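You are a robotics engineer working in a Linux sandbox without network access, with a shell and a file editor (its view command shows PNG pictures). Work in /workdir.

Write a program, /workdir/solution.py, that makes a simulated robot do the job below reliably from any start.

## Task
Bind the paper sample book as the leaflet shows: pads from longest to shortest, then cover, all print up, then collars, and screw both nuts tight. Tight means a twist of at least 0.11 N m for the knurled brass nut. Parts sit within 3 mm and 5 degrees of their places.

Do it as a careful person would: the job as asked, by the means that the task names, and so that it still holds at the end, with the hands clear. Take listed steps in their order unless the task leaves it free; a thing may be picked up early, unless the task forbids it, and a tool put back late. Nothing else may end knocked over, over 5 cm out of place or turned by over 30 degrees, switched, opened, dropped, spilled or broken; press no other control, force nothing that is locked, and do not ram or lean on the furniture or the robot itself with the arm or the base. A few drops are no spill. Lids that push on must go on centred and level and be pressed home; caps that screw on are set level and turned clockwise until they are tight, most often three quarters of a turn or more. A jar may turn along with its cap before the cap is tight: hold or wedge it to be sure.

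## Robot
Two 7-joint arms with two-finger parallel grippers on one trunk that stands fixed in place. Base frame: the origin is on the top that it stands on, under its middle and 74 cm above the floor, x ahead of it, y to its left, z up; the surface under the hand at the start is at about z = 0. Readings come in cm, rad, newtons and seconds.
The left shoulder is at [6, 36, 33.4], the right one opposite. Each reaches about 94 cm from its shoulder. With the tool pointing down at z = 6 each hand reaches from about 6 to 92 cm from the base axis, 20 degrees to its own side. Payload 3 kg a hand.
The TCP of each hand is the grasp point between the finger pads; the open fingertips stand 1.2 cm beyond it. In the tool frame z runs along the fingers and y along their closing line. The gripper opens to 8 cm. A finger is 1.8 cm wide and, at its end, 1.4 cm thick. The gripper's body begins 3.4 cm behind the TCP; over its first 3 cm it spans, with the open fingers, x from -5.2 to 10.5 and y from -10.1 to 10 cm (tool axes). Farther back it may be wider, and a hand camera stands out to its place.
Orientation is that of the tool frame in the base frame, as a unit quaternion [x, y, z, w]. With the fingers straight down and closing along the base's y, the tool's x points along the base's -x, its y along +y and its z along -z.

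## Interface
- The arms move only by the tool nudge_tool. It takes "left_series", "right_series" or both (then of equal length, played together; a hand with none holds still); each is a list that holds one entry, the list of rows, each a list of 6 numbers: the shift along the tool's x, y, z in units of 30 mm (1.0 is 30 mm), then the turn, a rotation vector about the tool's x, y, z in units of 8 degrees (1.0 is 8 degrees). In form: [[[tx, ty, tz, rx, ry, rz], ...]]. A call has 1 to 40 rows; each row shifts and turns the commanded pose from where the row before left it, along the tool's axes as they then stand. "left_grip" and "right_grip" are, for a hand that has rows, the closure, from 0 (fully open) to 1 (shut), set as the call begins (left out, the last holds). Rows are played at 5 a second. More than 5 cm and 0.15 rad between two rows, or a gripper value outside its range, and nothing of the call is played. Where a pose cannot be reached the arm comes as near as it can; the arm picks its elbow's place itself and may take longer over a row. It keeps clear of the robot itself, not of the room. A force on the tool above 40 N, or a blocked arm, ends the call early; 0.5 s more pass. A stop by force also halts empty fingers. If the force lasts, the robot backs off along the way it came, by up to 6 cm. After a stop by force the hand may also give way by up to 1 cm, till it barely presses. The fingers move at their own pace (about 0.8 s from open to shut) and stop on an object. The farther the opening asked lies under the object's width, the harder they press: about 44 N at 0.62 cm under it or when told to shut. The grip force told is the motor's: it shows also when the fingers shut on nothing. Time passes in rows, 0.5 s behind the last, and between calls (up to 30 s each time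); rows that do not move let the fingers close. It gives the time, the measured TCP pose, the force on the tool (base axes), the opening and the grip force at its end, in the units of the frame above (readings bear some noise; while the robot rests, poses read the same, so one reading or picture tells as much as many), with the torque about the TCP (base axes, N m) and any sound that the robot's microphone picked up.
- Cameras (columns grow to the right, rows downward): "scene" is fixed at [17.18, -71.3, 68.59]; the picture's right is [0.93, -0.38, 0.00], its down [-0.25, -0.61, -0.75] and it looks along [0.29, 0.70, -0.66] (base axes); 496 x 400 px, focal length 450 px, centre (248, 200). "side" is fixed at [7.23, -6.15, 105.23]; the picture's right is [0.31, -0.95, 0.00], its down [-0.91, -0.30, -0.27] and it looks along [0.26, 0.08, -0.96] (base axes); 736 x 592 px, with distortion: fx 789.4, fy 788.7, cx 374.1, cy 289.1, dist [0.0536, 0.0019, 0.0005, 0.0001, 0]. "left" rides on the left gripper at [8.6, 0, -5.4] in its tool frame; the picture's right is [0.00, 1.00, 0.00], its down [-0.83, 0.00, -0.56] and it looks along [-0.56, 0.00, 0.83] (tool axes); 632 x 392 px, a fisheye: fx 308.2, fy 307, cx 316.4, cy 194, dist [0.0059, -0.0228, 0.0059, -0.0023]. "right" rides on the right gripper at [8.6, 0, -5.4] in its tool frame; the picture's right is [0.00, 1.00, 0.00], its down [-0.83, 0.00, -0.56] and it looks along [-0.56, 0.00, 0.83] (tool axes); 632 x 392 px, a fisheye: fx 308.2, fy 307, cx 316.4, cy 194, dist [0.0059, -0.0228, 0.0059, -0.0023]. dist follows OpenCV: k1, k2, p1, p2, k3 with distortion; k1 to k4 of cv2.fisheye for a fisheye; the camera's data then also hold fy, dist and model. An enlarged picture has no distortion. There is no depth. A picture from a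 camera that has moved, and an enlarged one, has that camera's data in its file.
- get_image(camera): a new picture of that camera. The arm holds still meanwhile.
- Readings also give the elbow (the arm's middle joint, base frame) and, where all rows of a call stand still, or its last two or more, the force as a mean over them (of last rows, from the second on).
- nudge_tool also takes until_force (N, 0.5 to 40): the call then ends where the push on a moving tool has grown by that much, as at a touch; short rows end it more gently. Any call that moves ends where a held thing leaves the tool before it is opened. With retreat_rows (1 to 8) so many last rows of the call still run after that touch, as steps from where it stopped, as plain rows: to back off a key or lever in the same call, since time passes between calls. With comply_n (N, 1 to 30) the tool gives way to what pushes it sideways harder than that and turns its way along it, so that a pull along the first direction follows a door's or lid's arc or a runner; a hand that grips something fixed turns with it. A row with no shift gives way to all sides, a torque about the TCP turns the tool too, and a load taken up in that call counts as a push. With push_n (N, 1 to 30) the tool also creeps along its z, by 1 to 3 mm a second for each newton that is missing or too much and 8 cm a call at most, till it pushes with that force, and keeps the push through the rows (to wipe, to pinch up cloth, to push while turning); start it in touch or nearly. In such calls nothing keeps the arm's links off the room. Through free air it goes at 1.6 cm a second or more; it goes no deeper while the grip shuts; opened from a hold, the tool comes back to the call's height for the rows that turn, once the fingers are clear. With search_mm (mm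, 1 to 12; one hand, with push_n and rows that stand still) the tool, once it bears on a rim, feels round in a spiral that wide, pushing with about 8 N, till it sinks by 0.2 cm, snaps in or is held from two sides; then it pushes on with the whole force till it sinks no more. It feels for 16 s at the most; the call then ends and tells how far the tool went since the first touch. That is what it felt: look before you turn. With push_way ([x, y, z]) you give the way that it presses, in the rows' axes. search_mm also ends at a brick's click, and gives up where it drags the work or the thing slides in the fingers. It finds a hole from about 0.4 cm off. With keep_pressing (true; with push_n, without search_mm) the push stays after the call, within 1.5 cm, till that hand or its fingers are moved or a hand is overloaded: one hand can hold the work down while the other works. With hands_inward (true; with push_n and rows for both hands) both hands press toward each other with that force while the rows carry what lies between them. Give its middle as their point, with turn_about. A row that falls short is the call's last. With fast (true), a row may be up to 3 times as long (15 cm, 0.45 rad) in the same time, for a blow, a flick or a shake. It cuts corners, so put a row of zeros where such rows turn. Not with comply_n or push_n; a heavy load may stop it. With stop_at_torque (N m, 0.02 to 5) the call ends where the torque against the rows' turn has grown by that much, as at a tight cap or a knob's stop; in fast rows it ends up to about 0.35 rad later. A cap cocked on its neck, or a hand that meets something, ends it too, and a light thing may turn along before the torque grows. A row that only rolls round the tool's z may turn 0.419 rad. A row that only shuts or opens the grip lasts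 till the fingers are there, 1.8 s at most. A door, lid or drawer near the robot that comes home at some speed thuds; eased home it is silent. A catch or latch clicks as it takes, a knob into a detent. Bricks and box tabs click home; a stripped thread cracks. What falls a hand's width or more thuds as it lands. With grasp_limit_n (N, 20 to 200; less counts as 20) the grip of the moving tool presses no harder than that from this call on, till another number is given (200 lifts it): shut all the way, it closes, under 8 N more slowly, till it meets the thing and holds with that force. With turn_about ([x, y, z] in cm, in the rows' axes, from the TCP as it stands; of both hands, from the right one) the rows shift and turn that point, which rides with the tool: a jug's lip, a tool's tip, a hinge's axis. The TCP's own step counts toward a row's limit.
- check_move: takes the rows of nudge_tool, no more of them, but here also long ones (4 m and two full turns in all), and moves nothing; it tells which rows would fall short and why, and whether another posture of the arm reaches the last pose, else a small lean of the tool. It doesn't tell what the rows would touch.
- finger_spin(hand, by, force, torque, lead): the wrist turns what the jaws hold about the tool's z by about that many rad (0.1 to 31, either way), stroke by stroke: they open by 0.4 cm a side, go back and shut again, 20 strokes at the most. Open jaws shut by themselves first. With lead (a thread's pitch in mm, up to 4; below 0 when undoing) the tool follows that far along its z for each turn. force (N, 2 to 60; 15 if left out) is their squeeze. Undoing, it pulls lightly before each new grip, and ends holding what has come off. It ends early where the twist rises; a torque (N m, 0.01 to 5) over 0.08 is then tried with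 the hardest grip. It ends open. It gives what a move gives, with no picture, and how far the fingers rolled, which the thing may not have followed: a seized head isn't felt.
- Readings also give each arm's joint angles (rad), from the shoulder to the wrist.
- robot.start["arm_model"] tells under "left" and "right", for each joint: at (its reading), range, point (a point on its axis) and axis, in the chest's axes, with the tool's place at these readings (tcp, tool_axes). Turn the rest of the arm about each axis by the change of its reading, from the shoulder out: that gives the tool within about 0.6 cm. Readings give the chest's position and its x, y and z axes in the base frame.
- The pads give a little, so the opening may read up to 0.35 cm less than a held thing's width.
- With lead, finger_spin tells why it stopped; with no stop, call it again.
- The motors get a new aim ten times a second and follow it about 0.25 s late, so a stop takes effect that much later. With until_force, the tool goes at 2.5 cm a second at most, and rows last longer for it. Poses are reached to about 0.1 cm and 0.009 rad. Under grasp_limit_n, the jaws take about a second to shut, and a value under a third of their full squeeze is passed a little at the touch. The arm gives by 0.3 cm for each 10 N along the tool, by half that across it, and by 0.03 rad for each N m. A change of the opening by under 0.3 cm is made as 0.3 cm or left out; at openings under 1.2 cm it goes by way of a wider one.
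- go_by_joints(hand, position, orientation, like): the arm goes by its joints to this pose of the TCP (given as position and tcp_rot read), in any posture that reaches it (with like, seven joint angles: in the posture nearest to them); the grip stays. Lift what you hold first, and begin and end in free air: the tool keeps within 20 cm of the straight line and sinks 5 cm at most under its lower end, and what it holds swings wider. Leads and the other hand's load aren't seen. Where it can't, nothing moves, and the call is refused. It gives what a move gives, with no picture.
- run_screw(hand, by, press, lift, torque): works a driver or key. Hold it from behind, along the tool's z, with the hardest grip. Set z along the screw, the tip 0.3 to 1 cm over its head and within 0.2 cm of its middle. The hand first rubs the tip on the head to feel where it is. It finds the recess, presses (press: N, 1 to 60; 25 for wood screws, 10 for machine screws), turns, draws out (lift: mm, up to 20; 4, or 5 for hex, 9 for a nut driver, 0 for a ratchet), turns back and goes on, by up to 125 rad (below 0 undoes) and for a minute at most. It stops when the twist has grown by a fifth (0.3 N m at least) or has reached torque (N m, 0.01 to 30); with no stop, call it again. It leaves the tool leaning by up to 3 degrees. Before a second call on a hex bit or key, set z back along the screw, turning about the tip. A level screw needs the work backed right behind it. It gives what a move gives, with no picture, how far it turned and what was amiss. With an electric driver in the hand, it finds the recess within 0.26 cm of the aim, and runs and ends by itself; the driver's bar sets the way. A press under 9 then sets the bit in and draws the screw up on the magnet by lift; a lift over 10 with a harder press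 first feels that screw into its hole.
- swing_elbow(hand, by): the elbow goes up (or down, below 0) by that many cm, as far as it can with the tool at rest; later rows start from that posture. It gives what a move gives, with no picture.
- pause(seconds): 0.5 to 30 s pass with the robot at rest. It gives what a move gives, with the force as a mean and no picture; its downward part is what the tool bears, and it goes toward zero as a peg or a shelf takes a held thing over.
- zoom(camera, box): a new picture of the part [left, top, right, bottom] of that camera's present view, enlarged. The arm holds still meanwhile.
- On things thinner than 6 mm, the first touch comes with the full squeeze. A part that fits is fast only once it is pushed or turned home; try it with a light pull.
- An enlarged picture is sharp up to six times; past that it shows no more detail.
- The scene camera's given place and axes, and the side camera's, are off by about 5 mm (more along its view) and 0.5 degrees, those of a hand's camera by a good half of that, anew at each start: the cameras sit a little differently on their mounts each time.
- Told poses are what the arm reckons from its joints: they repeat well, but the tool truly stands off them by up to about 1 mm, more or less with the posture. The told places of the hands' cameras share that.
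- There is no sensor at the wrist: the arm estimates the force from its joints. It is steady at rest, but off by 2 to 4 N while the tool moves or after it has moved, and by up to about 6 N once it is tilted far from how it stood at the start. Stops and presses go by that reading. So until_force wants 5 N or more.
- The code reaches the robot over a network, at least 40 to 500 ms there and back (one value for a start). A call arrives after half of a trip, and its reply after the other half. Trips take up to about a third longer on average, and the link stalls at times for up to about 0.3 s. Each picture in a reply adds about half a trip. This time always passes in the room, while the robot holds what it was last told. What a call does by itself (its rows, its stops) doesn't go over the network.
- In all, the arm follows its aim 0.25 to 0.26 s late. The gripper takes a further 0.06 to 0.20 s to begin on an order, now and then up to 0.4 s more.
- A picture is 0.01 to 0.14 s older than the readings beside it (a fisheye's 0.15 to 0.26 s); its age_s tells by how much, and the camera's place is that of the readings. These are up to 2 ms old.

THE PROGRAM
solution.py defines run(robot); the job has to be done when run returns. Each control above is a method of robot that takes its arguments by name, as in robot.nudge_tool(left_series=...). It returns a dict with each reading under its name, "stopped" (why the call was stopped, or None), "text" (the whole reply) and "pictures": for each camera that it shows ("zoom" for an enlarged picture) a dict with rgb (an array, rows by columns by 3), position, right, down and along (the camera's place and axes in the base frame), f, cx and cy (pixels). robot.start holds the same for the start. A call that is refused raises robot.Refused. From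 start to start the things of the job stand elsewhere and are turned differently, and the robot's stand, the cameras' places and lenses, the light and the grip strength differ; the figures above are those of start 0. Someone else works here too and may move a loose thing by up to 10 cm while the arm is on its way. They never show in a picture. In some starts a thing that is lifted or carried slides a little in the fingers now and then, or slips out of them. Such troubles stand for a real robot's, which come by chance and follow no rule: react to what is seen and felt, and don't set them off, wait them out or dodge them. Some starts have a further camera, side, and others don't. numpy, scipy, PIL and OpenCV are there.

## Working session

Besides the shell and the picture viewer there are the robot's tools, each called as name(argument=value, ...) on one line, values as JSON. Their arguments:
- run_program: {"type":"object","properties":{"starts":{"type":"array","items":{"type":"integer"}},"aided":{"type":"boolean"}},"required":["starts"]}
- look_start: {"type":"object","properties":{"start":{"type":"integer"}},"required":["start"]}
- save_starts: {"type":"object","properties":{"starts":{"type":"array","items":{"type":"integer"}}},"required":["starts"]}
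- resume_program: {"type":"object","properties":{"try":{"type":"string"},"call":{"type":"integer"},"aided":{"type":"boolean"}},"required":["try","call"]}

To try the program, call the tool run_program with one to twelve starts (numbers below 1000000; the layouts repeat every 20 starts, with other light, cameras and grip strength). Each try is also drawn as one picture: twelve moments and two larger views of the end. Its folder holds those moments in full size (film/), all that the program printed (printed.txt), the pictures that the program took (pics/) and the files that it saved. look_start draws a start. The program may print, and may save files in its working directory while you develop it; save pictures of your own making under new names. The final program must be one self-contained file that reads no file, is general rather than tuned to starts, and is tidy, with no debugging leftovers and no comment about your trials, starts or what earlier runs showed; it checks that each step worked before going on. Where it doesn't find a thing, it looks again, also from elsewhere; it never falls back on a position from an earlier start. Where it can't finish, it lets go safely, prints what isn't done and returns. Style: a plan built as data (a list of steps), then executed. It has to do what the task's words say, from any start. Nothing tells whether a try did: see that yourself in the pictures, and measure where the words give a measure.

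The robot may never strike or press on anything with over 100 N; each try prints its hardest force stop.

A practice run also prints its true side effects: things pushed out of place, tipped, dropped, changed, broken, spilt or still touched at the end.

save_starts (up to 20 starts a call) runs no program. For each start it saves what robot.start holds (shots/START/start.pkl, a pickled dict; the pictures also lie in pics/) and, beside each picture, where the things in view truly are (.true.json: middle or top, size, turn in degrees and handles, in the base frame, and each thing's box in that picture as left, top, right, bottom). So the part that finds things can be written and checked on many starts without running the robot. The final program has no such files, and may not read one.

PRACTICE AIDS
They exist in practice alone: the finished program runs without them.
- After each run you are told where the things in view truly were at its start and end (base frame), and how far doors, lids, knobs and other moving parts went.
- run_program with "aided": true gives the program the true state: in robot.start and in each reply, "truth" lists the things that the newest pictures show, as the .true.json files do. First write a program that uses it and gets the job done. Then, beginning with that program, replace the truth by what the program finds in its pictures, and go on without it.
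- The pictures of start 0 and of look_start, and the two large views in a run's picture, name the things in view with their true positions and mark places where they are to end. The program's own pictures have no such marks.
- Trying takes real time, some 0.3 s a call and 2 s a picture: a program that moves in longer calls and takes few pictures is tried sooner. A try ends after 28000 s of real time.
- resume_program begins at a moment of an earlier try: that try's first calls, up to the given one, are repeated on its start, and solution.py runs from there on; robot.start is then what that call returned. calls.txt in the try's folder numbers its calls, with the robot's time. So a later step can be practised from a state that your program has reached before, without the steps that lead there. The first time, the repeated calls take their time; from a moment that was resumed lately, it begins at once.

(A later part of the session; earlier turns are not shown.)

```bash
cd /workdir; grep "KNURL\|TWIST\|STEP\|SETB\|END" runs/056_start211/log.txt | cut -c1-150; grep "pressed_stroke" runs/056_start211/log.txt | cut -c1-140 | head -24
```

```text
== STEP 16 tighten the first nut calls 771 clock 1232 real 0
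  KNURL 0 -4.03 [(-154.0, [28.0, 6.0, 7.3]), (-36.0, [31.6, 6.0, 7.3])] [-91.0]
  TWIST 0.11
  KNURL 0 -6.47 [(174.0, [28.0, 6.1, 7.3]), (-36.0, [31.6, 6.0, 7.3])] [-91.0]
  TWIST -0.04
  KNURL 0 -0.80 [(134.0, [28.0, 6.1, 7.3]), (-35.0, [31.6, 6.0, 7.3])] [-91.0]
  TWIST 0.07
  KNURL 0 -5.22 [(100.0, [27.9, 6.1, 7.2]), (-35.0, [31.5, 6.0, 7.3])] [-91.0]
  TWIST 0.00
  KNURL 0 1.30 [(61.0, [27.9, 6.1, 7.2]), (-35.0, [31.5, 6.0, 7.3])] [-91.0]
  TWIST 0.35
  KNURL 0 -0.86 [(59.0, [27.7, 6.0, 7.2]), (-34.0, [31.3, 6.0, 7.3])] [-90.0]
  TWIST 0.24
  KNURL 0 -0.74 [(59.0, [27.7, 6.0, 7.2]), (-34.0, [31.3, 6.0, 7.3])] [-90.0]
  TWIST 0.22
  KNURL 0 -0.35 [(60.0, [27.7, 6.0, 7.2]), (-34.0, [31.3, 6.0, 7.3])] [-90.0]
== STEP 17 tighten the second nut calls 812 clock 1296 real 553
  KNURL 1 -3.91 [(61.0, [27.7, 6.0, 7.2]), (-34.0, [31.3, 6.0, 7.3])] [-90.0]
  TWIST -0.11
  KNURL 1 6.83 [(62.0, [27.7, 6.1, 7.2]), (-69.0, [31.3, 6.0, 7.3])] [-90.0]
  TWIST -0.05
  KNURL 1 -2.65 [(62.0, [27.8, 6.0, 7.2]), (-108.0, [31.4, 6.0, 7.3])] [-90.0]
  TWIST -0.09
  KNURL 1 -6.10 [(63.0, [27.7, 6.1, 7.2]), (-141.0, [31.3, 6.0, 7.3])] [-90.0]
  TWIST -0.05
  KNURL 1 0.02 [(64.0, [27.8, 6.0, 7.2]), (180.0, [31.4, 6.0, 7.2])] [-91.0]
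  TWIST 0.06
  KNURL 1 -4.55 [(64.0, [27.7, 6.1, 7.2]), (145.0, [31.3, 6.0, 7.2])] [-90.0]
  TWIST -0.08
  KNURL 1 1.39 [(64.0, [27.8, 6.1, 7.2]), (106.0, [31.4, 6.0, 7.2])] [-91.0]
  TWIST 0.03
  KNURL 1 -2.37 [(64.0, [27.8, 6.1, 7.2]), (73.0, [31.4, 6.0, 7.2])] [-91.0]
  TWIST 0.14
  KNURL 1 0.78 [(64.0, [28.0, 6.1, 7.2]), (61.0, [31.6, 6.0, 7.2])] [-91.0]
  TWIST 0.10
  KNURL 1 0.56 [(64.0, [28.0, 6.1, 7.2]), (61.0, [31.6, 6.0, 7.2])] [-91.0]
  TWIST 0.14
  KNURL 1 0.63 [(64.0, [28.0, 6.1, 7.2]), (61.0, [31.6, 6.0, 7.2])] [-91.0]
== STEP 18 retighten the first nut calls 865 clock 1384 real 1308
  KNURL 0 3.80 [(64.0, [28.0, 6.1, 7.2]), (61.0, [31.6, 6.0, 7.2])] [-91.0]
  TWIST 0.21
  KNURL 0 -2.34 [(58.0, [28.2, 6.1, 7.2]), (60.0, [31.8, 6.0, 7.2])] [-92.0]
  TWIST 0.21
  KNURL 0 -2.11 [(57.0, [28.2, 6.1, 7.2]), (60.0, [31.8, 6.0, 7.2])] [-92.0]
  TWIST 0.19
  KNURL 0 -2.09 [(57.0, [28.2, 6.1, 7.2]), (61.0, [31.8, 6.0, 7.2])] [-92.0]
== STEP 19 retighten the second nut calls 891 clock 1421 real 1648
  KNURL 1 1.06 [(57.0, [28.2, 6.1, 7.2]), (61.0, [31.8, 6.0, 7.2])] [-92.0]
  TWIST 0.15
  KNURL 1 -0.53 [(57.0, [28.5, 6.2, 7.2]), (60.0, [32.1, 6.0, 7.2])] [-93.0]
  TWIST 0.17
  KNURL 1 -0.27 [(57.0, [28.4, 6.2, 7.2]), (60.0, [32.0, 6.0, 7.2])] [-92.0]
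  TWIST 0.10
  KNURL 1 -0.64 [(57.0, [28.5, 6.2, 7.2]), (60.0, [32.1, 6.0, 7.2])] [-93.0]
== STEP 20 take the hands away calls 916 clock 1457 real 1971
== END real 1985 rss 129 MB
  #783 l screw<pressed_stroke<tighten_nut t1249.4 r145 [27.99 6.10 7.00] y14 p-0 o1.79/20 F[-1 -2 -1] M[-0.12 -0.29 0.08]    
  #784 l open<pressed_stroke<tighten_nut t1250.7 r156 [27.98 6.13 7.07] y14 p-0 o2.30/0 F[-3 -1 -1] M[0.09 -0.24 -0.03]    
  #785 l screw<pressed_stroke<tighten_nut t1252.0 r167 [27.99 6.09 6.99] y49 p-0 o2.29/0 F[-2 0 2] M[-0.03 -0.22 -0.05]    
  #787 l screw<pressed_stroke<tighten_nut t1256.4 r215 [28.01 6.06 7.07] y9 p-0 o1.79/20 F[-1 -3 -1] M[0.28 -0.12 -0.10]    
  #788 l open<pressed_stroke<tighten_nut t1258.3 r226 [28.05 6.04 7.09] y9 p0 o2.30/0 F[-2 -0 1] M[0.07 -0.12 -0.06]    
  #789 l screw<pressed_stroke<tighten_nut t1259.6 r234 [28.02 6.12 7.01] y49 p0 o2.30/0 F[-0 -2 -3] M[0.24 0.14 0.03]    
  #791 l screw<pressed_stroke<tighten_nut t1264.0 r270 [27.95 6.09 7.12] y14 p-0 o1.79/20 F[1 -3 -1] M[0.32 0.03 0.04]    
  #792 l open<pressed_stroke<tighten_nut t1265.9 r284 [27.96 6.09 7.11] y14 p0 o2.29/0 F[-2 0 -1] M[0.10 -0.11 -0.03]    
  #793 l screw<pressed_stroke<tighten_nut t1267.2 r295 [27.99 6.09 7.01] y49 p0 o2.29/0 F[-1 -1 0] M[0.01 -0.03 -0.09]    
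  #795 l screw<pressed_stroke<tighten_nut t1270.8 r330 [27.99 6.13 6.98] y9 p-0 o1.79/20 F[-1 -1 -1] M[-0.20 -0.26 0.03]    
  #796 l open<pressed_stroke<tighten_nut t1272.5 r343 [27.97 6.13 7.08] y8 p-0 o2.30/0 F[-0 0 -2] M[-0.08 -0.08 0.03]    
  #797 l screw<pressed_stroke<tighten_nut t1273.8 r354 [28.00 6.12 7.00] y49 p-0 o2.30/0 F[-2 -0 0] M[0.13 -0.10 -0.03]    
  #799 l screw<pressed_stroke<tighten_nut t1277.7 r388 [28.05 6.16 7.03] y14 p-0 o1.74/20 F[2 0 -1] M[0.06 -0.16 0.25]    
  #800 l open<pressed_stroke<tighten_nut t1279.2 r400 [27.97 6.11 7.09] y13 p-0 o2.26/0 F[-2 0 -2] M[-0.02 -0.20 -0.10]    
  #801 l screw<pressed_stroke<tighten_nut t1280.5 r410 [27.95 6.10 6.99] y49 p-0 o2.26/0 F[-2 -2 -0] M[0.13 -0.06 -0.07]    
  #803 l screw<pressed_stroke<tighten_nut t1284.2 r443 [28.10 6.19 7.01] y9 p-0 o1.76/20 F[3 2 0] M[-0.16 -0.04 0.22]    
  #804 l open<pressed_stroke<tighten_nut t1285.5 r452 [28.00 6.13 7.11] y9 p-0 o2.26/0 F[-1 0 2] M[0.01 0.06 -0.02]    
  #805 l screw<pressed_stroke<tighten_nut t1286.7 r465 [28.01 6.08 7.01] y49 p-0 o2.26/0 F[-1 -0 0] M[-0.08 -0.16 -0.02]    
  #807 l screw<pressed_stroke<tighten_nut t1290.6 r503 [28.08 6.20 7.03] y14 p-0 o1.74/20 F[-0 1 1] M[0.16 -0.22 0.14]    
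  #808 l open<pressed_stroke<tighten_nut t1292.0 r513 [27.95 6.13 7.11] y14 p-0 o2.34/0 F[-3 -1 -0] M[0.20 -0.11 -0.08]    
  #809 l screw<pressed_stroke<tighten_nut t1293.3 r526 [27.98 6.09 7.00] y49 p-0 o2.34/0 F[-1 -0 1] M[-0.08 0.00 0.05]    
  #824 l screw<pressed_stroke<tighten_nut t1313.6 r689 [31.22 6.01 7.11] y15 p-0 o1.79/20 F[-2 -2 -0] M[0.06 -0.18 -0.06]    
  #825 l open<pressed_stroke<tighten_nut t1315.4 r703 [31.22 6.02 7.09] y15 p0 o2.29/0 F[-1 -0 1] M[0.00 0.02 0.05]    
  #826 l screw<pressed_stroke<tighten_nut t1316.8 r715 [31.26 6.04 7.01] y50 p0 o2.29/0 F[-1 -0 0] M[-0.03 -0.04 0.09]    
```

```bash
cd /workdir; cat src/a_geometry.py src/b_shapes.py src/c_things.py
```

```text
"""Bind the paper sample book: stack pads and cover on the posts, add the collars, screw the nuts tight.

All lengths are in cm. Everything is located with the hand cameras, by fitting edge models of
the known parts to the pictures. The left hand assembles; the right hand steadies the book and
fetches what the left cannot reach.
"""
import itertools
from collections import namedtuple
from functools import cached_property

import cv2
import numpy as np
from scipy.optimize import least_squares
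from scipy.spatial.transform import Rotation

X, Y, Z = np.eye(3)


# ---------------------------------------------------------------------------------- geometry

def turn(axis, degrees):
    return Rotation.from_rotvec(np.radians(degrees) * np.asarray(axis, float)).as_matrix()


def rotvec(R):
    return Rotation.from_matrix(R).as_rotvec()


def unit(v):
    return v / np.maximum(np.linalg.norm(v, axis=-1, keepdims=True), 1e-9)


def angle_between(a, b):
    return np.degrees(np.arccos(np.clip(unit(a) @ unit(b), -1, 1)))


def heading(v):
    return np.degrees(np.arctan2(v[1], v[0]))


def wrap(degrees, middle=0.0):
    return (degrees - middle + 180) % 360 - 180 + middle


def aligning(a, b):
    """The smallest rotation that turns direction a into direction b."""
    return turn(unit(np.cross(a, b) + 1e-7 * Y), angle_between(a, b))


def pointing_down(yaw, pitch=0.0):
    """Tool axes. At yaw 0 the camera is toward -x; pitch leans the wrist away from the camera."""
    return turn(Z, yaw) @ np.diag([-1.0, 1.0, -1.0]) @ turn(Y, pitch)


def box_corners(half):
    return np.array(list(itertools.product((-1, 1), repeat=3))) * half


class Pose:
    def __init__(self, p=(0, 0, 0), R=np.eye(3)):
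        self.p, self.R = np.array(p, float), np.array(R, float)

    def __matmul__(self, other):
        if isinstance(other, Pose):
            return Pose(self @ other.p, self.R @ other.R)
        return np.asarray(other, float) @ self.R.T + self.p

    @property
    def inverse(self):
        return Pose(-self.R.T @ self.p, self.R.T)

    @property
    def yaw(self):
        return heading(self.R[:, 0])

    @property
    def tilt(self):
        return angle_between(self.R[:, 2], Z)

    def shifted(self, by):
        return Pose(self.p + by, self.R)

    def at_height(self, z):
        return Pose([self.p[0], self.p[1], z], self.R)

    def turned(self, R, about):
        return Pose(about + R @ (self.p - about), R @ self.R)


def level(p, yaw):
    return Pose(p, turn(Z, yaw))


def end_for_end(pose):
    return pose @ Pose(R=turn(Z, 180))


def overturned(pose):
    return pose @ Pose(R=turn(X, 180))


# ------------------------------------------------------------------------------------ shapes
# A shape lists, in its own frame, points on the edges that an eye may see, with their directions.

def segment(a, b, spacing):
    a, b = np.array(a, float), np.array(b, float)
    n = max(1, round(np.linalg.norm(b - a) / spacing))
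    points = a + (b - a) * ((np.arange(n) + 0.5) / n)[:, None]
    return np.hstack([points, np.tile(unit(b - a), (n, 1))])


def rectangle(centre, half, spacing):
    corners = centre + np.array([(1, 1, 0), (-1, 1, 0), (-1, -1, 0), (1, -1, 0), (1, 1, 0)]) * half
    return np.vstack([segment(a, b, spacing) for a, b in zip(corners, corners[1:])])


def circle(centre, radius, n):
    t = (np.arange(n) + 0.5) * 2 * np.pi / n
    c, s, o = np.cos(t), np.sin(t), np.zeros(n)
    return np.column_stack([centre[0] + radius * c, centre[1] + radius * s, centre[2] + o, -s, c, o])


class Shape:
    def visible_edges(self, eye):
        edges = self.edges(eye)
        steps = np.geomspace(0.05, 2.0, 16)[:, None, None]
        sight = edges[:, :3] + steps * unit(eye - edges[:, :3])
        return edges[~self.contains(sight).any(axis=0)]


class Slab(Shape):
    """A box about its middle, long along x, with through holes and with ribs (x, y, half sizes, height) on its top."""

    def __init__(self, length, width, thickness, holes=(), ribs=()):
        self.half = np.array([length, width, thickness]) / 2
        self.holes = np.array(holes, float).reshape(-1, 2)
        self.ribs = [(np.array([x, y, (thickness + c) / 2]), np.array([a, b, c / 2])) for x, y, a, b, c in ribs]
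        spacing = max(0.3, (length + width) / 80)
        parts = [rectangle(side * self.half * Z, self.half, spacing) for side in (1, -1)]
        parts += [circle((*hole, side * self.half[2]), HOLE_RADIUS, 20) for side in (1, -1) for hole in self.holes]
        parts += [rectangle(middle + half * Z, half, spacing) for middle, half in self.ribs]
        self.outline = np.vstack(parts)

    def edges(self, eye):
        return self.outline

    def contains(self, points):
        inside = (np.abs(points) < self.half - 0.008).all(axis=-1)
        for hole in self.holes:
            inside &= np.linalg.norm(points[..., :2] - hole, axis=-1) > HOLE_RADIUS + 0.008
        return inside


class Holes(Shape):
    """The upper rims of a sheet's two holes, about the point midway between them."""

    def visible_edges(self, eye):
        return np.vstack([circle((0, y, 0), HOLE_RADIUS, 20) for y in POST_OFFSETS])


class Turned(Shape):
    """A solid of revolution about z, from a rising (z, radius) profile, bored from below."""

    def __init__(self, profile, bore=0.0, bore_top=-np.inf):
        self.z, self.r = np.array(profile, float).T
        self.bore, self.bore_top = bore, bore_top
        self.half = np.array([self.r.max(), self.r.max(), np.ptp(self.z) / 2])
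        rings = list(profile) + [(z, bore) for z in self.z[[0, -1]] if z <= bore_top]
        self.rings = np.vstack([circle((0, 0, z), r, int(12 + 28 * r)) for z, r in rings])

    def edges(self, eye):
        parts = [self.rings]
        for z0, z1, r0, r1 in zip(self.z, self.z[1:], self.r, self.r[1:]):
            if r0 == r1 and np.hypot(*eye[:2]) > r0:
                half_angle = np.arccos(r0 / np.hypot(*eye[:2]))
                for t in np.arctan2(eye[1], eye[0]) + np.array([-half_angle, half_angle]):
                    x, y = r0 * np.cos(t), r0 * np.sin(t)
                    parts.append(segment((x, y, z0), (x, y, z1), 0.12))
        return np.vstack(parts)

    def contains(self, points):
        r, z = np.linalg.norm(points[..., :2], axis=-1), points[..., 2]
        bored = (r < self.bore + 0.008) & (z < self.bore_top + 0.01)
        return (r < np.interp(z, self.z, self.r) - 0.008) & (z > self.z[0]) & (z < self.z[-1]) & ~bored

    def contacts(self, direction):
        """Where a flat jaw touches it that comes from this direction."""
        along = self.rings[:, :3] @ direction
        return self.rings[along > along.max() - 0.04, :3]


class Group(Shape):
    def __init__(self, *members):
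        self.members = members
        self.half = np.max([shape.half + np.abs(offset) for shape, offset in members], axis=0)

    def edges(self, eye):
        return np.vstack([s.edges(eye - o) + np.r_[o, 0, 0, 0] for s, o in self.members])

    def contains(self, points):
        return np.any([s.contains(points - o) for s, o in self.members], axis=0)


# ------------------------------------------------------------------------------------ things
# Sheets have x toward their holes and z out of their print; collars and nuts have z up.
# The book's frame lies midway between the tips of its posts, with x toward that end.

SHEET_WIDTH = 5.6
HOLE_RADIUS = 0.3
HOLE_INSET = 1.2
POST_OFFSETS = (1.8, -1.8)
POST_LENGTH = 6.8
THREAD_LENGTH = 1.25
THREAD_PITCH = 0.08
NUT_SLIP_ON = 0.5
RIDGES = 24
BOARD_TOP = 0.8
RAIL_TOP = 1.6
MAT_TOP = 0.3
TIP_HEIGHT = 7.5
LEAFLET_SLOPE = 63
TOPPLING_LEAN = 35

PADS = [("purple pad", 19.6, (118, 64, 140)), ("blue pad", 18.2, (33, 73, 137)),
        ("green pad", 16.8, (47, 140, 52)), ("yellow pad", 15.4, (235, 205, 30)),
        ("orange pad", 14.0, (185, 88, 14)), ("red pad", 12.6, (168, 34, 23)),
        ("pink pad", 11.2, (235, 160, 162)), ("white pad", 9.8, (195, 186, 156))]
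BLACK, WHITE, GREEN = (58, 53, 42), (195, 186, 160), (42, 67, 45)
WOOD, BRASS, STEEL = (165, 132, 86), (195, 142, 42), (165, 152, 122)
PALETTE = [colour for _, _, colour in PADS] + [BLACK, GREEN, WOOD]

COLLAR = Turned([(-0.4, 0.75), (0.4, 0.75)], bore=0.29, bore_top=0.4)
NUT = Turned([(-0.72, 0.65), (-0.52, 0.65), (-0.42, 0.9), (0.62, 0.9), (0.72, 0.8)], bore=0.275, bore_top=0.3)
MIDDLE_SLOTS = (-4.3, 4.3)
COVER_SLOT = 8.5
PAD_BOARD = Slab(33, 22, BOARD_TOP, ribs=[(0, y, 16.5, 0.4, RAIL_TOP - BOARD_TOP) for y in (-3.2, 3.2)])
COVER_RAILS = [(COVER_SLOT + x, 0, 0.4, 3.5, RAIL_TOP - BOARD_TOP) for x in (-1.6, 1.6)]
COVER_BOARD = Slab(27, 7.5, BOARD_TOP, ribs=COVER_RAILS + [(x, 0, 0.2, 0.2, 0.5) for x in (-11.0, -7.2, -3.4, 0.4)])

Block = namedtuple("Block", "pose half radius")
Block.__doc__ = "An obstacle: a box with rounded corners that reaches down from its top without end."


def post_tip(length):
    return Turned([(-length, 0.245), (-0.1, 0.245), (0.0, 0.15)])


class Thing:
    """Something on the table. `seat` is its place in the book's frame, and it is `bound` once it sits there."""

    def __init__(self, name, shape, colour, height):
        self.name, self.shape, self.colour, self.height = name, shape, colour, height
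        self.half = shape.half
        self.pose = self.seat = None
        self.bound = self.face_down = False
        self.tried_grasps, self.mirages = [], []

    @property
    def is_round(self):
        return isinstance(self.shape, Turned)

    @property
    def mouth(self):
        """Where a post enters from below; for a sheet, the point midway between its holes."""
        return np.array([0 if self.is_round else self.half[0] - HOLE_INSET, 0, -self.half[2]])

    @property
    def corners(self):
        return box_corners(self.half)

    @cached_property
    def grid(self):
        """Points all over its top and its underside."""
        return np.array(list(itertools.product(*[np.linspace(-h, h, int(2.8 * h) + 2) for h in self.half])))

    def doubt(self, pose):
        """Grows with each time that it was sought at this place in vain."""
        return 0.15 * sum(np.linalg.norm(pose.p - p) < self.half[1] + 0.3 for p in self.mirages)

    def lean(self, R):
        """Degrees by which a collar or nut with these axes is off upright."""
        tilt = angle_between(R[:, 2], Z)
        return min(tilt, 180 - tilt) if self.shape is COLLAR else tilt

    def unrest(self, R):
        """Least if a collar or nut with these axes would come to stand when let go, next least if it lies flat."""
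        return min(self.lean(R), TOPPLING_LEAN + abs(self.lean(R) - 90))

    def depth(self, R):
        """How far it reaches below its middle with these axes."""
        if self.is_round:
            return self.half[2] * abs(R[2, 2]) + self.half[0] * np.hypot(*R[:2, 2])
        return self.half @ np.abs(R[2])

    def blocks(self):
        if self.is_round:
            R = self.pose.R
            along = self.half[0] * abs(R[2, 2]) + self.half[2] * np.hypot(*R[:2, 2])
            half = np.array([along, self.half[0], self.depth(R)])
            return [Block(level(self.pose.p, heading(R[:, 2])), half, half[:2].min() * abs(R[2, 2]) ** 8)]
        boxes = [((0, 0, 0), self.half), *self.shape.ribs]
        return [Block(self.pose @ Pose(middle), half, 0.0) for middle, half in boxes]


def sheet(name, length, thickness, colour):
    holes = [(length / 2 - HOLE_INSET, y) for y in POST_OFFSETS]
    return Thing(name, Slab(length, SHEET_WIDTH, thickness, holes), colour, RAIL_TOP + thickness / 2)


def distances(blocks, points, padding=0.0):
    """How far each point is from the table and the blocks, these widened by the padding; 2 cm at most."""
    nearest = np.minimum(points[..., 2], 2.0)
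    flat = points.reshape(-1, 3)
    middle, spread = (flat.max(axis=0) + flat.min(axis=0)) / 2, np.ptp(flat, axis=0) / 2
    for pose, half, radius in blocks:
        gaps = (middle - pose.p) @ pose.R
        if (np.r_[np.abs(gaps[:2]), gaps[2]] - spread @ np.abs(pose.R) - half > 2 + padding).any():
            continue
        local = (points - pose.p) @ pose.R
        beyond = np.abs(local[..., :2]) - half[:2] + radius
        beside = np.linalg.norm(np.maximum(beyond, 0), axis=-1) + np.minimum(beyond.max(axis=-1), 0) - radius - padding
        above = local[..., 2] - half[2]
        outside = np.hypot(np.maximum(beside, 0), np.maximum(above, 0))
        nearest = np.minimum(nearest, outside + np.minimum(np.maximum(beside, above), 0))
    return nearest


def surface_heights(blocks, places):
    """The height of the topmost surface at each of the places."""
    heights = np.zeros(len(places))
    for pose, half, _ in blocks:
        top, normal = pose @ (half[2] * Z), pose.R[:, 2]
        spots = places + np.outer((top - places) @ normal / normal[2], Z)
        inside = (np.abs((spots - top) @ pose.R[:, :2]) < half[:2]).all(axis=1)
        heights = np.maximum(heights, spots[:, 2] * inside)
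    return heights
```

```bash
cd /workdir; cat src/f_bench.py
```

```text
# ------------------------------------------------------------------------------------- bench

SURVEY_POSE = Pose((24, 0, 30), pointing_down(0))
PARKING = {"left": Pose((45, 48, 45), pointing_down(0)), "right": Pose((45, -48, 45), pointing_down(0))}
TABLE_MIDDLE, TABLE_SIZE = np.array([36, 0, 1.5]), (54, 104)
AISLE_X = 36
APPROACH = 3.5


class Bench:
    """What is where on the table, how to get about among it, and how to find it."""

    def __init__(self, robot):
        link = Link(robot)
        self.left = Hand(link, "left", shoulder=(6, 36), middle_yaw=-80)
        self.right = Hand(link, "right", shoulder=(6, -36), middle_yaw=95)
        self.back_board = Thing("back board", Slab(20, SHEET_WIDTH, 0.4), BLACK, MAT_TOP + 0.2)
        self.sheets = [sheet(name, length, 0.6, colour) for name, length, colour in PADS]
        self.sheets.append(sheet("cover", 8.4, 0.3, BLACK))
        self.collars = [Thing("collar", COLLAR, STEEL, COLLAR.half[2]) for _ in POST_OFFSETS]
        self.nuts = [Thing("nut", NUT, BRASS, NUT.half[2]) for _ in POST_OFFSETS]
        self.mat = Thing("mat", Slab(27, 15, MAT_TOP), GREEN, MAT_TOP / 2)
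        self.pad_boards = [Thing("pad board", PAD_BOARD, WOOD, BOARD_TOP / 2) for _ in range(2)]
        self.cover_board = Thing("cover board", COVER_BOARD, WOOD, BOARD_TOP / 2)
        self.leaflet = Thing("leaflet", Slab(42, 29.7, 0.05), WHITE, 0)
        self.supports = [self.mat, *self.pad_boards, self.cover_board]
        self.layers = [self.back_board, *self.sheets]
        self.things = [*self.supports, self.leaflet, *self.layers, *self.collars, *self.nuts]
        self.book = self.overview = None
        self.back_board.bound = True
        top = -POST_LENGTH - 2 * self.back_board.half[2]
        for layer in self.layers:
            layer.seat = Pose(top * Z - layer.mouth)
            top += 2 * layer.half[2]
        for y, collar, nut in zip(POST_OFFSETS, self.collars, self.nuts):
            collar.seat, nut.seat = Pose((0, y, top) - collar.mouth), Pose((0, y, -NUT_SLIP_ON) - nut.mouth)

    def set_book(self, pose):
        self.book = pose
        for thing in self.things:
            if thing.bound:
                thing.pose = pose @ thing.seat

    def ground_under(self, thing, pose):
        return surface_heights(self.blocks(thing), pose @ (0.3 * thing.grid)).max()

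    def let_fall(self, thing):
        """A thing that was last known in the air is expected on what lies under that place."""
        if thing.pose:
            resting = self.ground_under(thing, thing.pose) + thing.depth(thing.pose.R)
            if thing.pose.p[2] > resting + 1.5:
                thing.pose = thing.pose.at_height(resting + 0.3)

    def at_posts(self, thing, pose):
        return np.linalg.norm((pose @ thing.mouth - self.book.p)[:2]) < 4

    # Getting about

    def blocks(self, *ignored):
        ignored += (self.left.load, self.right.load)
        blocks = [block for thing in self.things if thing.pose and thing not in ignored for block in thing.blocks()]
        posts = POST_OFFSETS if self.book else ()
        return blocks + [Block(self.book @ Pose(y * Y), np.array([0.25, 0.25, 0]), 0.25) for y in posts]

    def has_room(self, tool, opening, thing=None, padding=0.3):
        """Whether the hand fits in at this pose, its fingers on either side of the thing."""
        blocks = self.blocks(thing)
        return (distances(blocks, tool @ np.vstack(finger_parts(opening)), padding).min() > 0.07
                and distances(blocks, tool @ HAND_BODY, 0.3).min() > 0.05)

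    @staticmethod
    def in_aisle(pose, height):
        return Pose((AISLE_X, pose.p[1], height), pose.R)

    def can_reach(self, hand, tool):
        """Whether the hand can come down to this pose, with a centimetre to spare toward the other arm's base."""
        further = tool.shifted(unit(np.append(hand.shoulder * (1, -1) - tool.p[:2], 0)))
        return hand.reaches(self.in_aisle(tool, max(tool.p[2], 10)), further.shifted(APPROACH * Z), further, tool)

    def routes(self, start, goal):
        """Ways from one pose to another, short and low ones first."""
        routes = [[goal]]
        for height in (6, 8, 10, 12, 15, 20, 32):
            if height >= min(start.p[2], goal.p[2]):
                up, down = (pose.at_height(max(height, pose.p[2])) for pose in (start, goal))
                out, back = self.in_aisle(start, height), self.in_aisle(goal, height)
                routes += [[*via, goal] for via in ([up, down], [out, down], [up, back], [out, back],
                                                    [up, out, back, down])]
        return sorted(routes, key=lambda route: max(pose.p[2] for pose in route) + sum(
            np.linalg.norm(b.p - a.p) for a, b in zip([start, *route], route)))

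    def travel(self, hand, goal, opening=None):
        """Take the hand, with its load, to the goal by a way that is clear."""
        points = [HAND_BODY, *finger_parts(hand.opening), *finger_parts(opening or hand.opening)]
        points = np.vstack(points + ([hand.hold @ hand.load.grid] if hand.load else []))
        blocks = self.blocks()

        def clearance(poses):
            return distances(blocks, np.array([pose @ points for pose in poses]), 0.3).min()

        needed = min(1.0, clearance([hand.aim, goal]) - 0.1)
        clear = (route for route in self.routes(hand.aim, goal) if clearance(hand.path(route, 1.5)) >= needed)
        for route in itertools.islice(clear, 10):
            if hand.reaches(*route):
                with_pauses = [pose for corner in route for pose in (corner, corner)]
                hand.move(*with_pauses, step=2.5 if hand.load else 4.0, opening=opening)
                return
        raise Setback(f"the {hand.side} hand has no clear way")

    def return_to(self, hand, station):
        """Go to a pose high over the table; by the joints, if the wrist is too wound up for a straight way."""
        try:
            self.travel(hand, station)
        except Setback:
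            hand.rise(32, 27, 22, 17)
            if hand.aim.p[2] < 16:
                raise
        hand.keep_posture(station)

    def park(self, hand):
        if np.linalg.norm(hand.aim.p - PARKING[hand.side].p) > 2:
            self.return_to(hand, PARKING[hand.side])

    def stand_over(self, hand, point, spot, yaw):
        """Bring the hand to where the point lies at this spot of the tool's frame, if possible not behind the book."""
        def hidden(tool):
            sight = point + np.linspace(1.2, 8, 15)[:, None] * unit(tool @ hand.mount.p - point)
            return distances(stack, sight - 0.5 * Z, padding=0.5).min() < 0

        stack = [block for layer in self.layers if layer.bound for block in layer.blocks()]
        turns = [(pointing_down(yaw + swing, pitch), rise) for pitch in (0, 25, -15) for rise in (0, 4)
                 for swing in (0, -20, 20, -60, -100, -140, -180)]
        for tool in sorted((Pose(point - R @ spot + rise * Z, R) for R, rise in turns), key=hidden):
            if self.has_room(tool.shifted(-Z), FULL_OPENING, padding=1) and hand.reaches(self.in_aisle(tool, 15), tool):
                self.travel(hand, tool)
                return
        raise Setback(f"the {hand.side} hand cannot get a view")

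    # Finding the large things

    def survey(self):
        """Look over the whole table from above, and bring the places of the large things up to date."""
        self.park(self.right)
        self.return_to(self.left, SURVEY_POSE)
        self.left.open(1.5)
        self.overview = self.left.look()
        self.find_leaflet()
        for thing in self.sheets:
            if not thing.bound:
                self.let_fall(thing)
                thing.pose = self.spot(thing)
        if self.cover_board.pose is None:
            cover = self.sheets[-1].pose.at_height(self.cover_board.height)
            self.cover_board.pose = max((pose @ Pose(-COVER_SLOT * X) for pose in (cover, end_for_end(cover))),
                                        key=lambda pose: self.overview.colour_contrast(self.cover_board, pose))
        for support in self.supports:
            support.pose = self.spot(support, hidden_by=self.sheets + self.supports, good=0.65)
        self.find_book()

    def spot(self, thing, hidden_by=(), good=0.8):
        """The pose of a flat thing in the overview: where it last was or, failing that, anywhere."""
        def merit(match):
            rivals = PALETTE if thing in self.layers else ()
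            return match.score + 0.6 * view.colour_contrast(thing, match.pose, rivals) - thing.doubt(match.pose)

        def fits_around(pose):
            nudges = (0 * X, X, -X, Y, -Y) if thing in self.supports else (0 * X, X, -X)
            return [fit([view], thing.shape, pose @ Pose(nudge), LYING_FLAT, 0.6) for nudge in nudges]

        view = self.overview.without(other.pose @ other.corners for other in (self.leaflet, *hidden_by)
                                     if other.pose and other is not thing)
        matches = fits_around(thing.pose) if thing.pose else []
        if max(map(merit, matches), default=0) < good:
            chart = view.from_above(TABLE_MIDDLE, TABLE_SIZE, 4.5)
            turns = [level((*view.camera.p[:2], thing.height), yaw) for yaw in range(0, 180, 3)]
            for start in search(chart, Slab(*2 * thing.half), turns, thing.colour, count=4, apart=2.5):
                matches += fits_around(start.pose)
        best = max(matches, key=merit)
        if merit(best) < 0.45 and thing.pose:
            return thing.pose
        if merit(best) < 0.3:
            raise Setback(f"the {thing.name} is not to be seen")
        if thing.pose and abs(wrap(best.pose.yaw - thing.pose.yaw)) > 90:
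            return end_for_end(best.pose)
        return best.pose

    def find_leaflet(self):
        """The leaflet leans back from the far side of the table; its foot gives it away."""
        if self.leaflet.pose is None:
            foot, slope = Slab(42, 3, 0.05), turn(X, LEAFLET_SLOPE)
            far_side = TABLE_MIDDLE + TABLE_SIZE[0] / 3 * X
            turns = [Pose(far_side, turn(Z, yaw) @ slope).at_height(1.5 * slope[2, 1]) for yaw in range(-110, -69, 2)]
            chart = self.overview.from_above(TABLE_MIDDLE, TABLE_SIZE, 4.5)
            feet = search(chart, foot, turns, WHITE, count=6, apart=1.5)
            starts = [match.pose @ Pose((self.leaflet.half[1] - 1.5) * Y) for match in feet]
        else:
            starts = [self.leaflet.pose]
        self.leaflet.pose = best_of(fit([self.overview], self.leaflet.shape, start, LYING_FLAT, 1.0)
                                    for start in starts).pose

    def find_book(self):
        """A book that shows nowhere else is taken to be covered; the posts are measured anew before each use."""
        match = self.match_posts(self.left, self.book, play=0.8) if self.book else None
        if match is None or match.score < 0.55:
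            top = [layer for layer in self.layers if layer.bound][-1]
            outline = self.spot(top)
            guesses = [(pose @ top.seat.inverse).at_height(TIP_HEIGHT) for pose in (outline, end_for_end(outline))]
            match = best_of(self.match_posts(self.left, guess, play=2.0) for guess in guesses)
        if self.book is None and match.score < 0.4:
            raise Setback("the posts are not to be seen")
        if self.book is None or match.score > 0.55 and np.linalg.norm(match.pose.p - self.book.p) > 0.35:
            self.set_book(match.pose)

    def posts_in_sight(self):
        """What shows of the posts' upper ends just now."""
        return Group(*[(NUT, nut.seat.p) if nut.bound else (post_tip(0.9 if collar.bound else THREAD_LENGTH), y * Y)
                       for y, collar, nut in zip(POST_OFFSETS, self.collars, self.nuts)])

    def match_posts(self, hand, guess, play, depth=0.0):
        """Find the posts within `play` cm of the guess and within `depth` cm along the line of sight."""
        shape = self.posts_in_sight()
        view = hand.look(guess @ box_corners(shape.half + play / 2))
        if hand.load:
            view.cover(hand.pose @ hand.hold @ hand.load.corners)
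        ray = unit(guess.p - view.camera.p)
        poses = [guess] + [level(guess.p + d * ray, guess.yaw + swing)
                           for d in np.arange(-depth, depth + 0.1, 0.25) for swing in (0, -3, 3, -7, 7)]
        return identify([view], shape, poses, (0.5, 0.5, depth + FIXED, FIXED, FIXED, 3), play, good=0.75)

    def locate_posts(self, hand):
        match = self.match_posts(hand, self.book, play=1.5, depth=0 if self.nuts[0].bound else 0.25)
        if match.score < 0.5 or abs(match.pose.p[2] - TIP_HEIGHT) > 0.4:
            raise Setback("the posts are not where they were")
        self.set_book(match.pose)

    def calibrate(self, hand):
        """Seen from all round, the posts show how the hand's camera is shifted on its mount."""
        facing = self.book.yaw - (180 if hand is self.left else 0)
        rows, offsets, yaws = [], [], []
        for swing in (100, 35, -35, -100):
            self.stand_over(hand, self.book.p, (2, 0, 4), facing + swing)
            match = self.match_posts(hand, self.book, play=2.0, depth=1.0)
            if match.score < 0.55:
                raise Setback("the posts are not where they were")
            rows.append(np.hstack([(hand.pose @ hand.mount).R, -np.eye(3)[:, :2]]))
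            offsets.append(TIP_HEIGHT * Z - match.pose.p)
            yaws.append(match.pose.yaw)
        rows, offsets = np.vstack(rows), np.concatenate(offsets)
        solution = np.linalg.lstsq(rows, offsets, rcond=None)[0]
        if np.abs(rows @ solution - offsets).max() > 0.15:
            raise Setback("the views of the posts disagree")
        hand.mount, hand.calibrated = hand.mount @ Pose(solution[:3]), True
        self.set_book(level((*solution[3:], TIP_HEIGHT), yaws[1]))

    # Finding the loose parts

    def refine(self, thing, views, poses, play):
        """Fit a loose part in any attitude; if it may as well be lying flat on what is under it, take it so."""
        free = identify(views, thing.shape, poses, LOOSE, play, good=0.75)
        flat = fit(views, thing.shape, level(free.pose.p, free.pose.yaw), LEVEL, 0.25)
        if flat.score < free.score - 0.06:
            return free
        under = surface_heights(self.blocks(thing), flat.pose @ (thing.grid * (0.3 if thing.is_round else 0.8)))
        rise, sight = under.max() + thing.half[2] - flat.pose.p[2], flat.pose.p - views[0].camera.p
        if abs(rise) > max(0.4, 0.02 * np.linalg.norm(sight)):
            return flat
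        return Match(flat.pose.shifted(rise * (Z if abs(rise) < 0.25 else sight / sight[2])), flat.score)

    def shows_sheet(self, view, thing, pose, least):
        """Whether this very sheet shows at the pose; its length and its colour tell it from the others."""
        scores = {other: fit([view], other.shape, pose @ Pose((thing.half[0] - other.half[0]) * X), LOOSE, 0.25).score
                  for other in self.sheets if not other.bound}
        face = pose @ (0.8 * thing.grid)
        likeliest_sheet = max(scores, key=lambda other: scores[other] + 0.3 * view.colour_share(other.colour, face))
        return likeliest_sheet is thing and scores[thing] > least and holes_shown(view, thing, pose) > 0.42

    def find_sheet(self, thing):
        """Enlarge the sheet in the overview; unless it plainly lies ready, look closely from either side."""
        guess = thing.pose
        views = [self.left.look(guess @ box_corners(thing.half + 1.2 * (X + Y)))]
        for spot, swing in ((None, 0), ((4, 0, 15), 0), ((1, 0, 14), -180)):
            if spot:
                self.stand_over(self.left, guess.p, spot, (guess.yaw + 45) % 180 - 135 + swing)
                views = [self.left.look(), views[0]]
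            pose, score = match_sheet(views, thing, guess, self.overview.camera.p)
            thing.face_down = not shows_print(views[0], thing, pose)
            plain = pose.tilt < 3 and not thing.face_down and not self.at_posts(thing, pose)
            if (spot or plain) and self.shows_sheet(views[0], thing, pose, least=0.5 if spot else 0.65):
                thing.pose = self.refine(thing, views, [pose], play=0.5).pose
                return
            if score > 0.45:
                guess = pose
        thing.mirages.append(guess.p)
        raise Setback(f"the {thing.name} is not to be seen")

    def refit_boards(self, views, near):
        """Take the exact places of the boards near a point from close views."""
        for board in (*self.pad_boards, self.cover_board):
            if (np.abs(board.pose.inverse @ near)[:2] < board.half[:2] + 4).all():
                board.pose = fit(views, board.shape, board.pose, (0.2, 0.2, FIXED, FIXED, FIXED, 0.5), 0.5).pose

    def lying_at(self, part, views, view, pose):
        """Fits of a collar or nut that one of the views shows at this pose, at each height where it might rest."""
        blocks = self.blocks(self.leaflet, *self.collars, *self.nuts)
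        ray = (pose.p - view.camera.p) / (pose.p - view.camera.p)[2]
        for ground in {0.0, *(round(block.pose.p[2] + block.half[2], 1) for block in blocks)}:
            there = pose.shifted(ray * (ground + part.depth(pose.R) - pose.p[2]))
            if np.abs(surface_heights(blocks, there.p + 1.5 * part.grid) - ground).min() < 0.1:
                yield fit(views, part.shape, there, ROUGHLY, 0.25)

    def sightings(self, kinds, middle):
        """Look at a stretch of the table from above and aslant; lists what might be a collar or nut there."""
        printed = [thing.pose @ thing.corners for thing in (self.leaflet, *self.sheets) if not thing.bound]
        tiles, pictures = (middle - 4.5 * Y, middle + 4.5 * Y), []
        for spot in ((1, 0, 16), (-5, 0, 9)):
            self.stand_over(self.left, middle, spot, 0)
            pictures.append([self.left.look(tile + box_corners((8.5, 5.5, 0))).without(printed) for tile in tiles])
        for tile, views in zip(tiles, zip(*pictures)):
            for view, kind in itertools.product(views, kinds):
                patch = view.from_above(tile, (20, 12), 18)
                for rough in search(patch, kind.shape, attitudes(kind.shape, tile), kind.colour, count=4, apart=1.3):
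                    for start in attitudes_shown(view, kind, rough.pose.p, span=3.4)[:2]:
                        for pose, score in self.lying_at(kind, views, view, start.pose):
                            yield kind.shape, Match(pose, score + 0.25 * start.score - kind.doubt(pose))

    def places_taken(self, parts):
        return [other.pose.p for other in self.collars + self.nuts if other.pose and other not in parts]

    def sweep_for(self, parts, near, stretches=None):
        """Search for collars and nuts, stretch by stretch and nearest first, until each has a convincing place."""
        kinds = {part.shape: part for part in parts}.values()
        middle = self.cover_board.pose.at_height(0.7).p
        middles = [middle + (x, y, 0) for x in (0, -17) for y in (-9, 9, -27, 27)]
        middles += [self.book @ offset for offset in ((-5, 0, -2), (-5, 4.5, -6.5), (-5, -4.5, -6.5))]
        sightings, found = [], {}
        for middle in sorted(middles, key=lambda middle: np.linalg.norm(middle - near))[:stretches]:
            sightings += self.sightings(kinds, middle)
            found = share_out(parts, sightings, self.places_taken(parts))
            if len(found) == len(parts) and min(match.score for match in found.values()) > 0.75:
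                break
        for part in parts:
            part.pose = found[part].pose if part in found else None

    def examine(self, part):
        """Take two close views of the place where a collar or nut is thought to be."""
        near, views, surroundings = part.pose.p, [], []
        for spot in ((-2, -2, 7), (1, 4, 6)):
            self.stand_over(self.left, near, spot, 0)
            views.append(self.left.look(near + box_corners((1.5, 1.5, 1))))
            surroundings.append(self.left.look())
        self.refit_boards(surroundings, near)
        matches = [identify(views, part.shape, [part.pose], LOOSE, play=0.8, good=0.75)]
        for view in views if matches[0].score < 0.75 else ():
            for start in attitudes_shown(view, part, near, span=5, thorough=True)[:6]:
                matches += self.lying_at(part, views, view, start.pose)
        found = share_out([part], [(part.shape, match) for match in matches], self.places_taken([part]))
        return self.refine(part, views, [found[part].pose], play=0.3) if found else Match(part.pose, 0.0)

    def confirm_place(self, part):
        """Bring a collar's or nut's place up to date, or forget it; whether it lay where it was expected."""
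        expected, match = part.pose, self.examine(part)
        if match.score <= 0.58:
            part.pose = None
            part.mirages.append(expected.p)
            return False
        part.pose = match.pose
        return np.linalg.norm(match.pose.p - expected.p) < 0.8

    def find_small_part(self, part):
        """Make sure of a collar's or nut's place; where it is not there, search for it and try again."""
        self.let_fall(part)
        near = (part.pose or self.cover_board.pose).p
        for _ in range(5):
            if part.pose is None:
                self.sweep_for([part], near)
            if part.pose and self.confirm_place(part):
                return
        raise Setback(f"a {part.name} is not to be found")

    def neighbours(self, part):
        """The other loose collars and nuts that are thought to lie close to this one."""
        return [other for other in self.collars + self.nuts if other is not part and other.pose and not other.bound
                and np.linalg.norm(other.pose.p - part.pose.p) < 5]


def leanings(thing, pose, eye):
    """Ways in which a sheet at this pose might lie higher or propped up and look much the same to the eye."""
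    ray = (pose.p - eye) / (pose.p - eye)[2]
    along = unit(pose.R[:, 0] - pose.R[2, 0] * ray)
    slants = [(slope, 0) for slope in (0, -7, 7, -15, 15, -24, 24, -35, 35, -48, 48, -62, 62)]
    slants += itertools.product((0, -15, 15), (-22, 22, -42, 42, -62, 62))
    turns = [turn(Z, heading(along + np.tan(np.radians(slope)) * ray)) @ turn(Y, -slope) @ turn(X, roll)
             for slope, roll in slants]
    return [Pose(pose.p + (z - pose.p[2]) * ray, R) for z in np.arange(0.8, 7, 1.2) for R in turns
            if z > thing.depth(R) - 0.7]


def match_sheet(views, thing, guess, eye):
    """See how a sheet lies, and at which of its ends the holes are. The guess is how it looked to the eye."""
    def fits_from(poses, reach):
        return [fit(views, thing.shape, pose, LOOSE, reach) for pose in poses if shows_face(pose)]

    def shows_face(pose):
        return angle_between(pose.R[:, 2], views[0].camera.p - pose.p) < 72

    best = fit(views, thing.shape, guess, LOOSE, 0.25)
    if best.score < 0.75:
        best = best_of([best, *fits_from(poses_by_colour(views, thing, guess)[:4], 0.4)])
    if best.score < 0.6:
        guesses = [guess, *filter(shows_face, leanings(thing, guess, eye))]
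        rough = identify(views, thing.shape, guesses, LOOSE, play=2.5, good=0.75, colour=thing.colour)
        nudges = [Pose(R=turn(Z, yaw) @ turn(X, roll)) for yaw in (-3.5, 0, 3.5) for roll in (-10, 0, 10)]
        best = best_of([best, rough, *fits_from([rough.pose @ nudge for nudge in nudges], 0.55)])
    matches = [best]
    for _ in range(2):
        matches.append(fit(views, thing.shape, end_for_end(matches[-1].pose), LOOSE, 0.25))
    return max(matches, key=lambda match: match.score + 0.5 * holes_shown(views[0], thing, match.pose))


def attitudes(shape, point, thorough=False):
    """Ways in which a collar or nut may lie at this point."""
    tilts = (25, 47, 68, 90) if thorough else (47, 90) if shape is COLLAR else (90,)
    turns = [np.eye(3)] + ([turn(Y, 180)] if shape is NUT else [])
    turns += [turn(Z, yaw) @ turn(Y, tilt) for tilt in tilts
              for yaw in range(0, 180 if shape is COLLAR and tilt == 90 else 360, 20)]
    return [Pose(point, R) for R in turns]


def attitudes_shown(view, part, point, span, thorough=False):
    """Those ways, each slid to where it suits the view around the point; the best first."""
    patch = view.from_above(point, (span, span), 24)
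    return likeliest(patch, part.shape, attitudes(part.shape, point, thorough), part.colour)


def share_out(parts, sightings, taken):
    """Give each part the best sighting of its shape that is not at a place already taken."""
    found, taken = {}, list(taken)
    for shape, match in sorted(sightings, key=lambda sighting: -sighting[1].score):
        wanting = [part for part in parts if part.shape is shape and part not in found]
        if wanting and match.score > 0.45 and all(np.linalg.norm(match.pose.p - p) > 1.4 for p in taken):
            found[wanting[0]] = match
            taken.append(match.pose.p)
    return found
```

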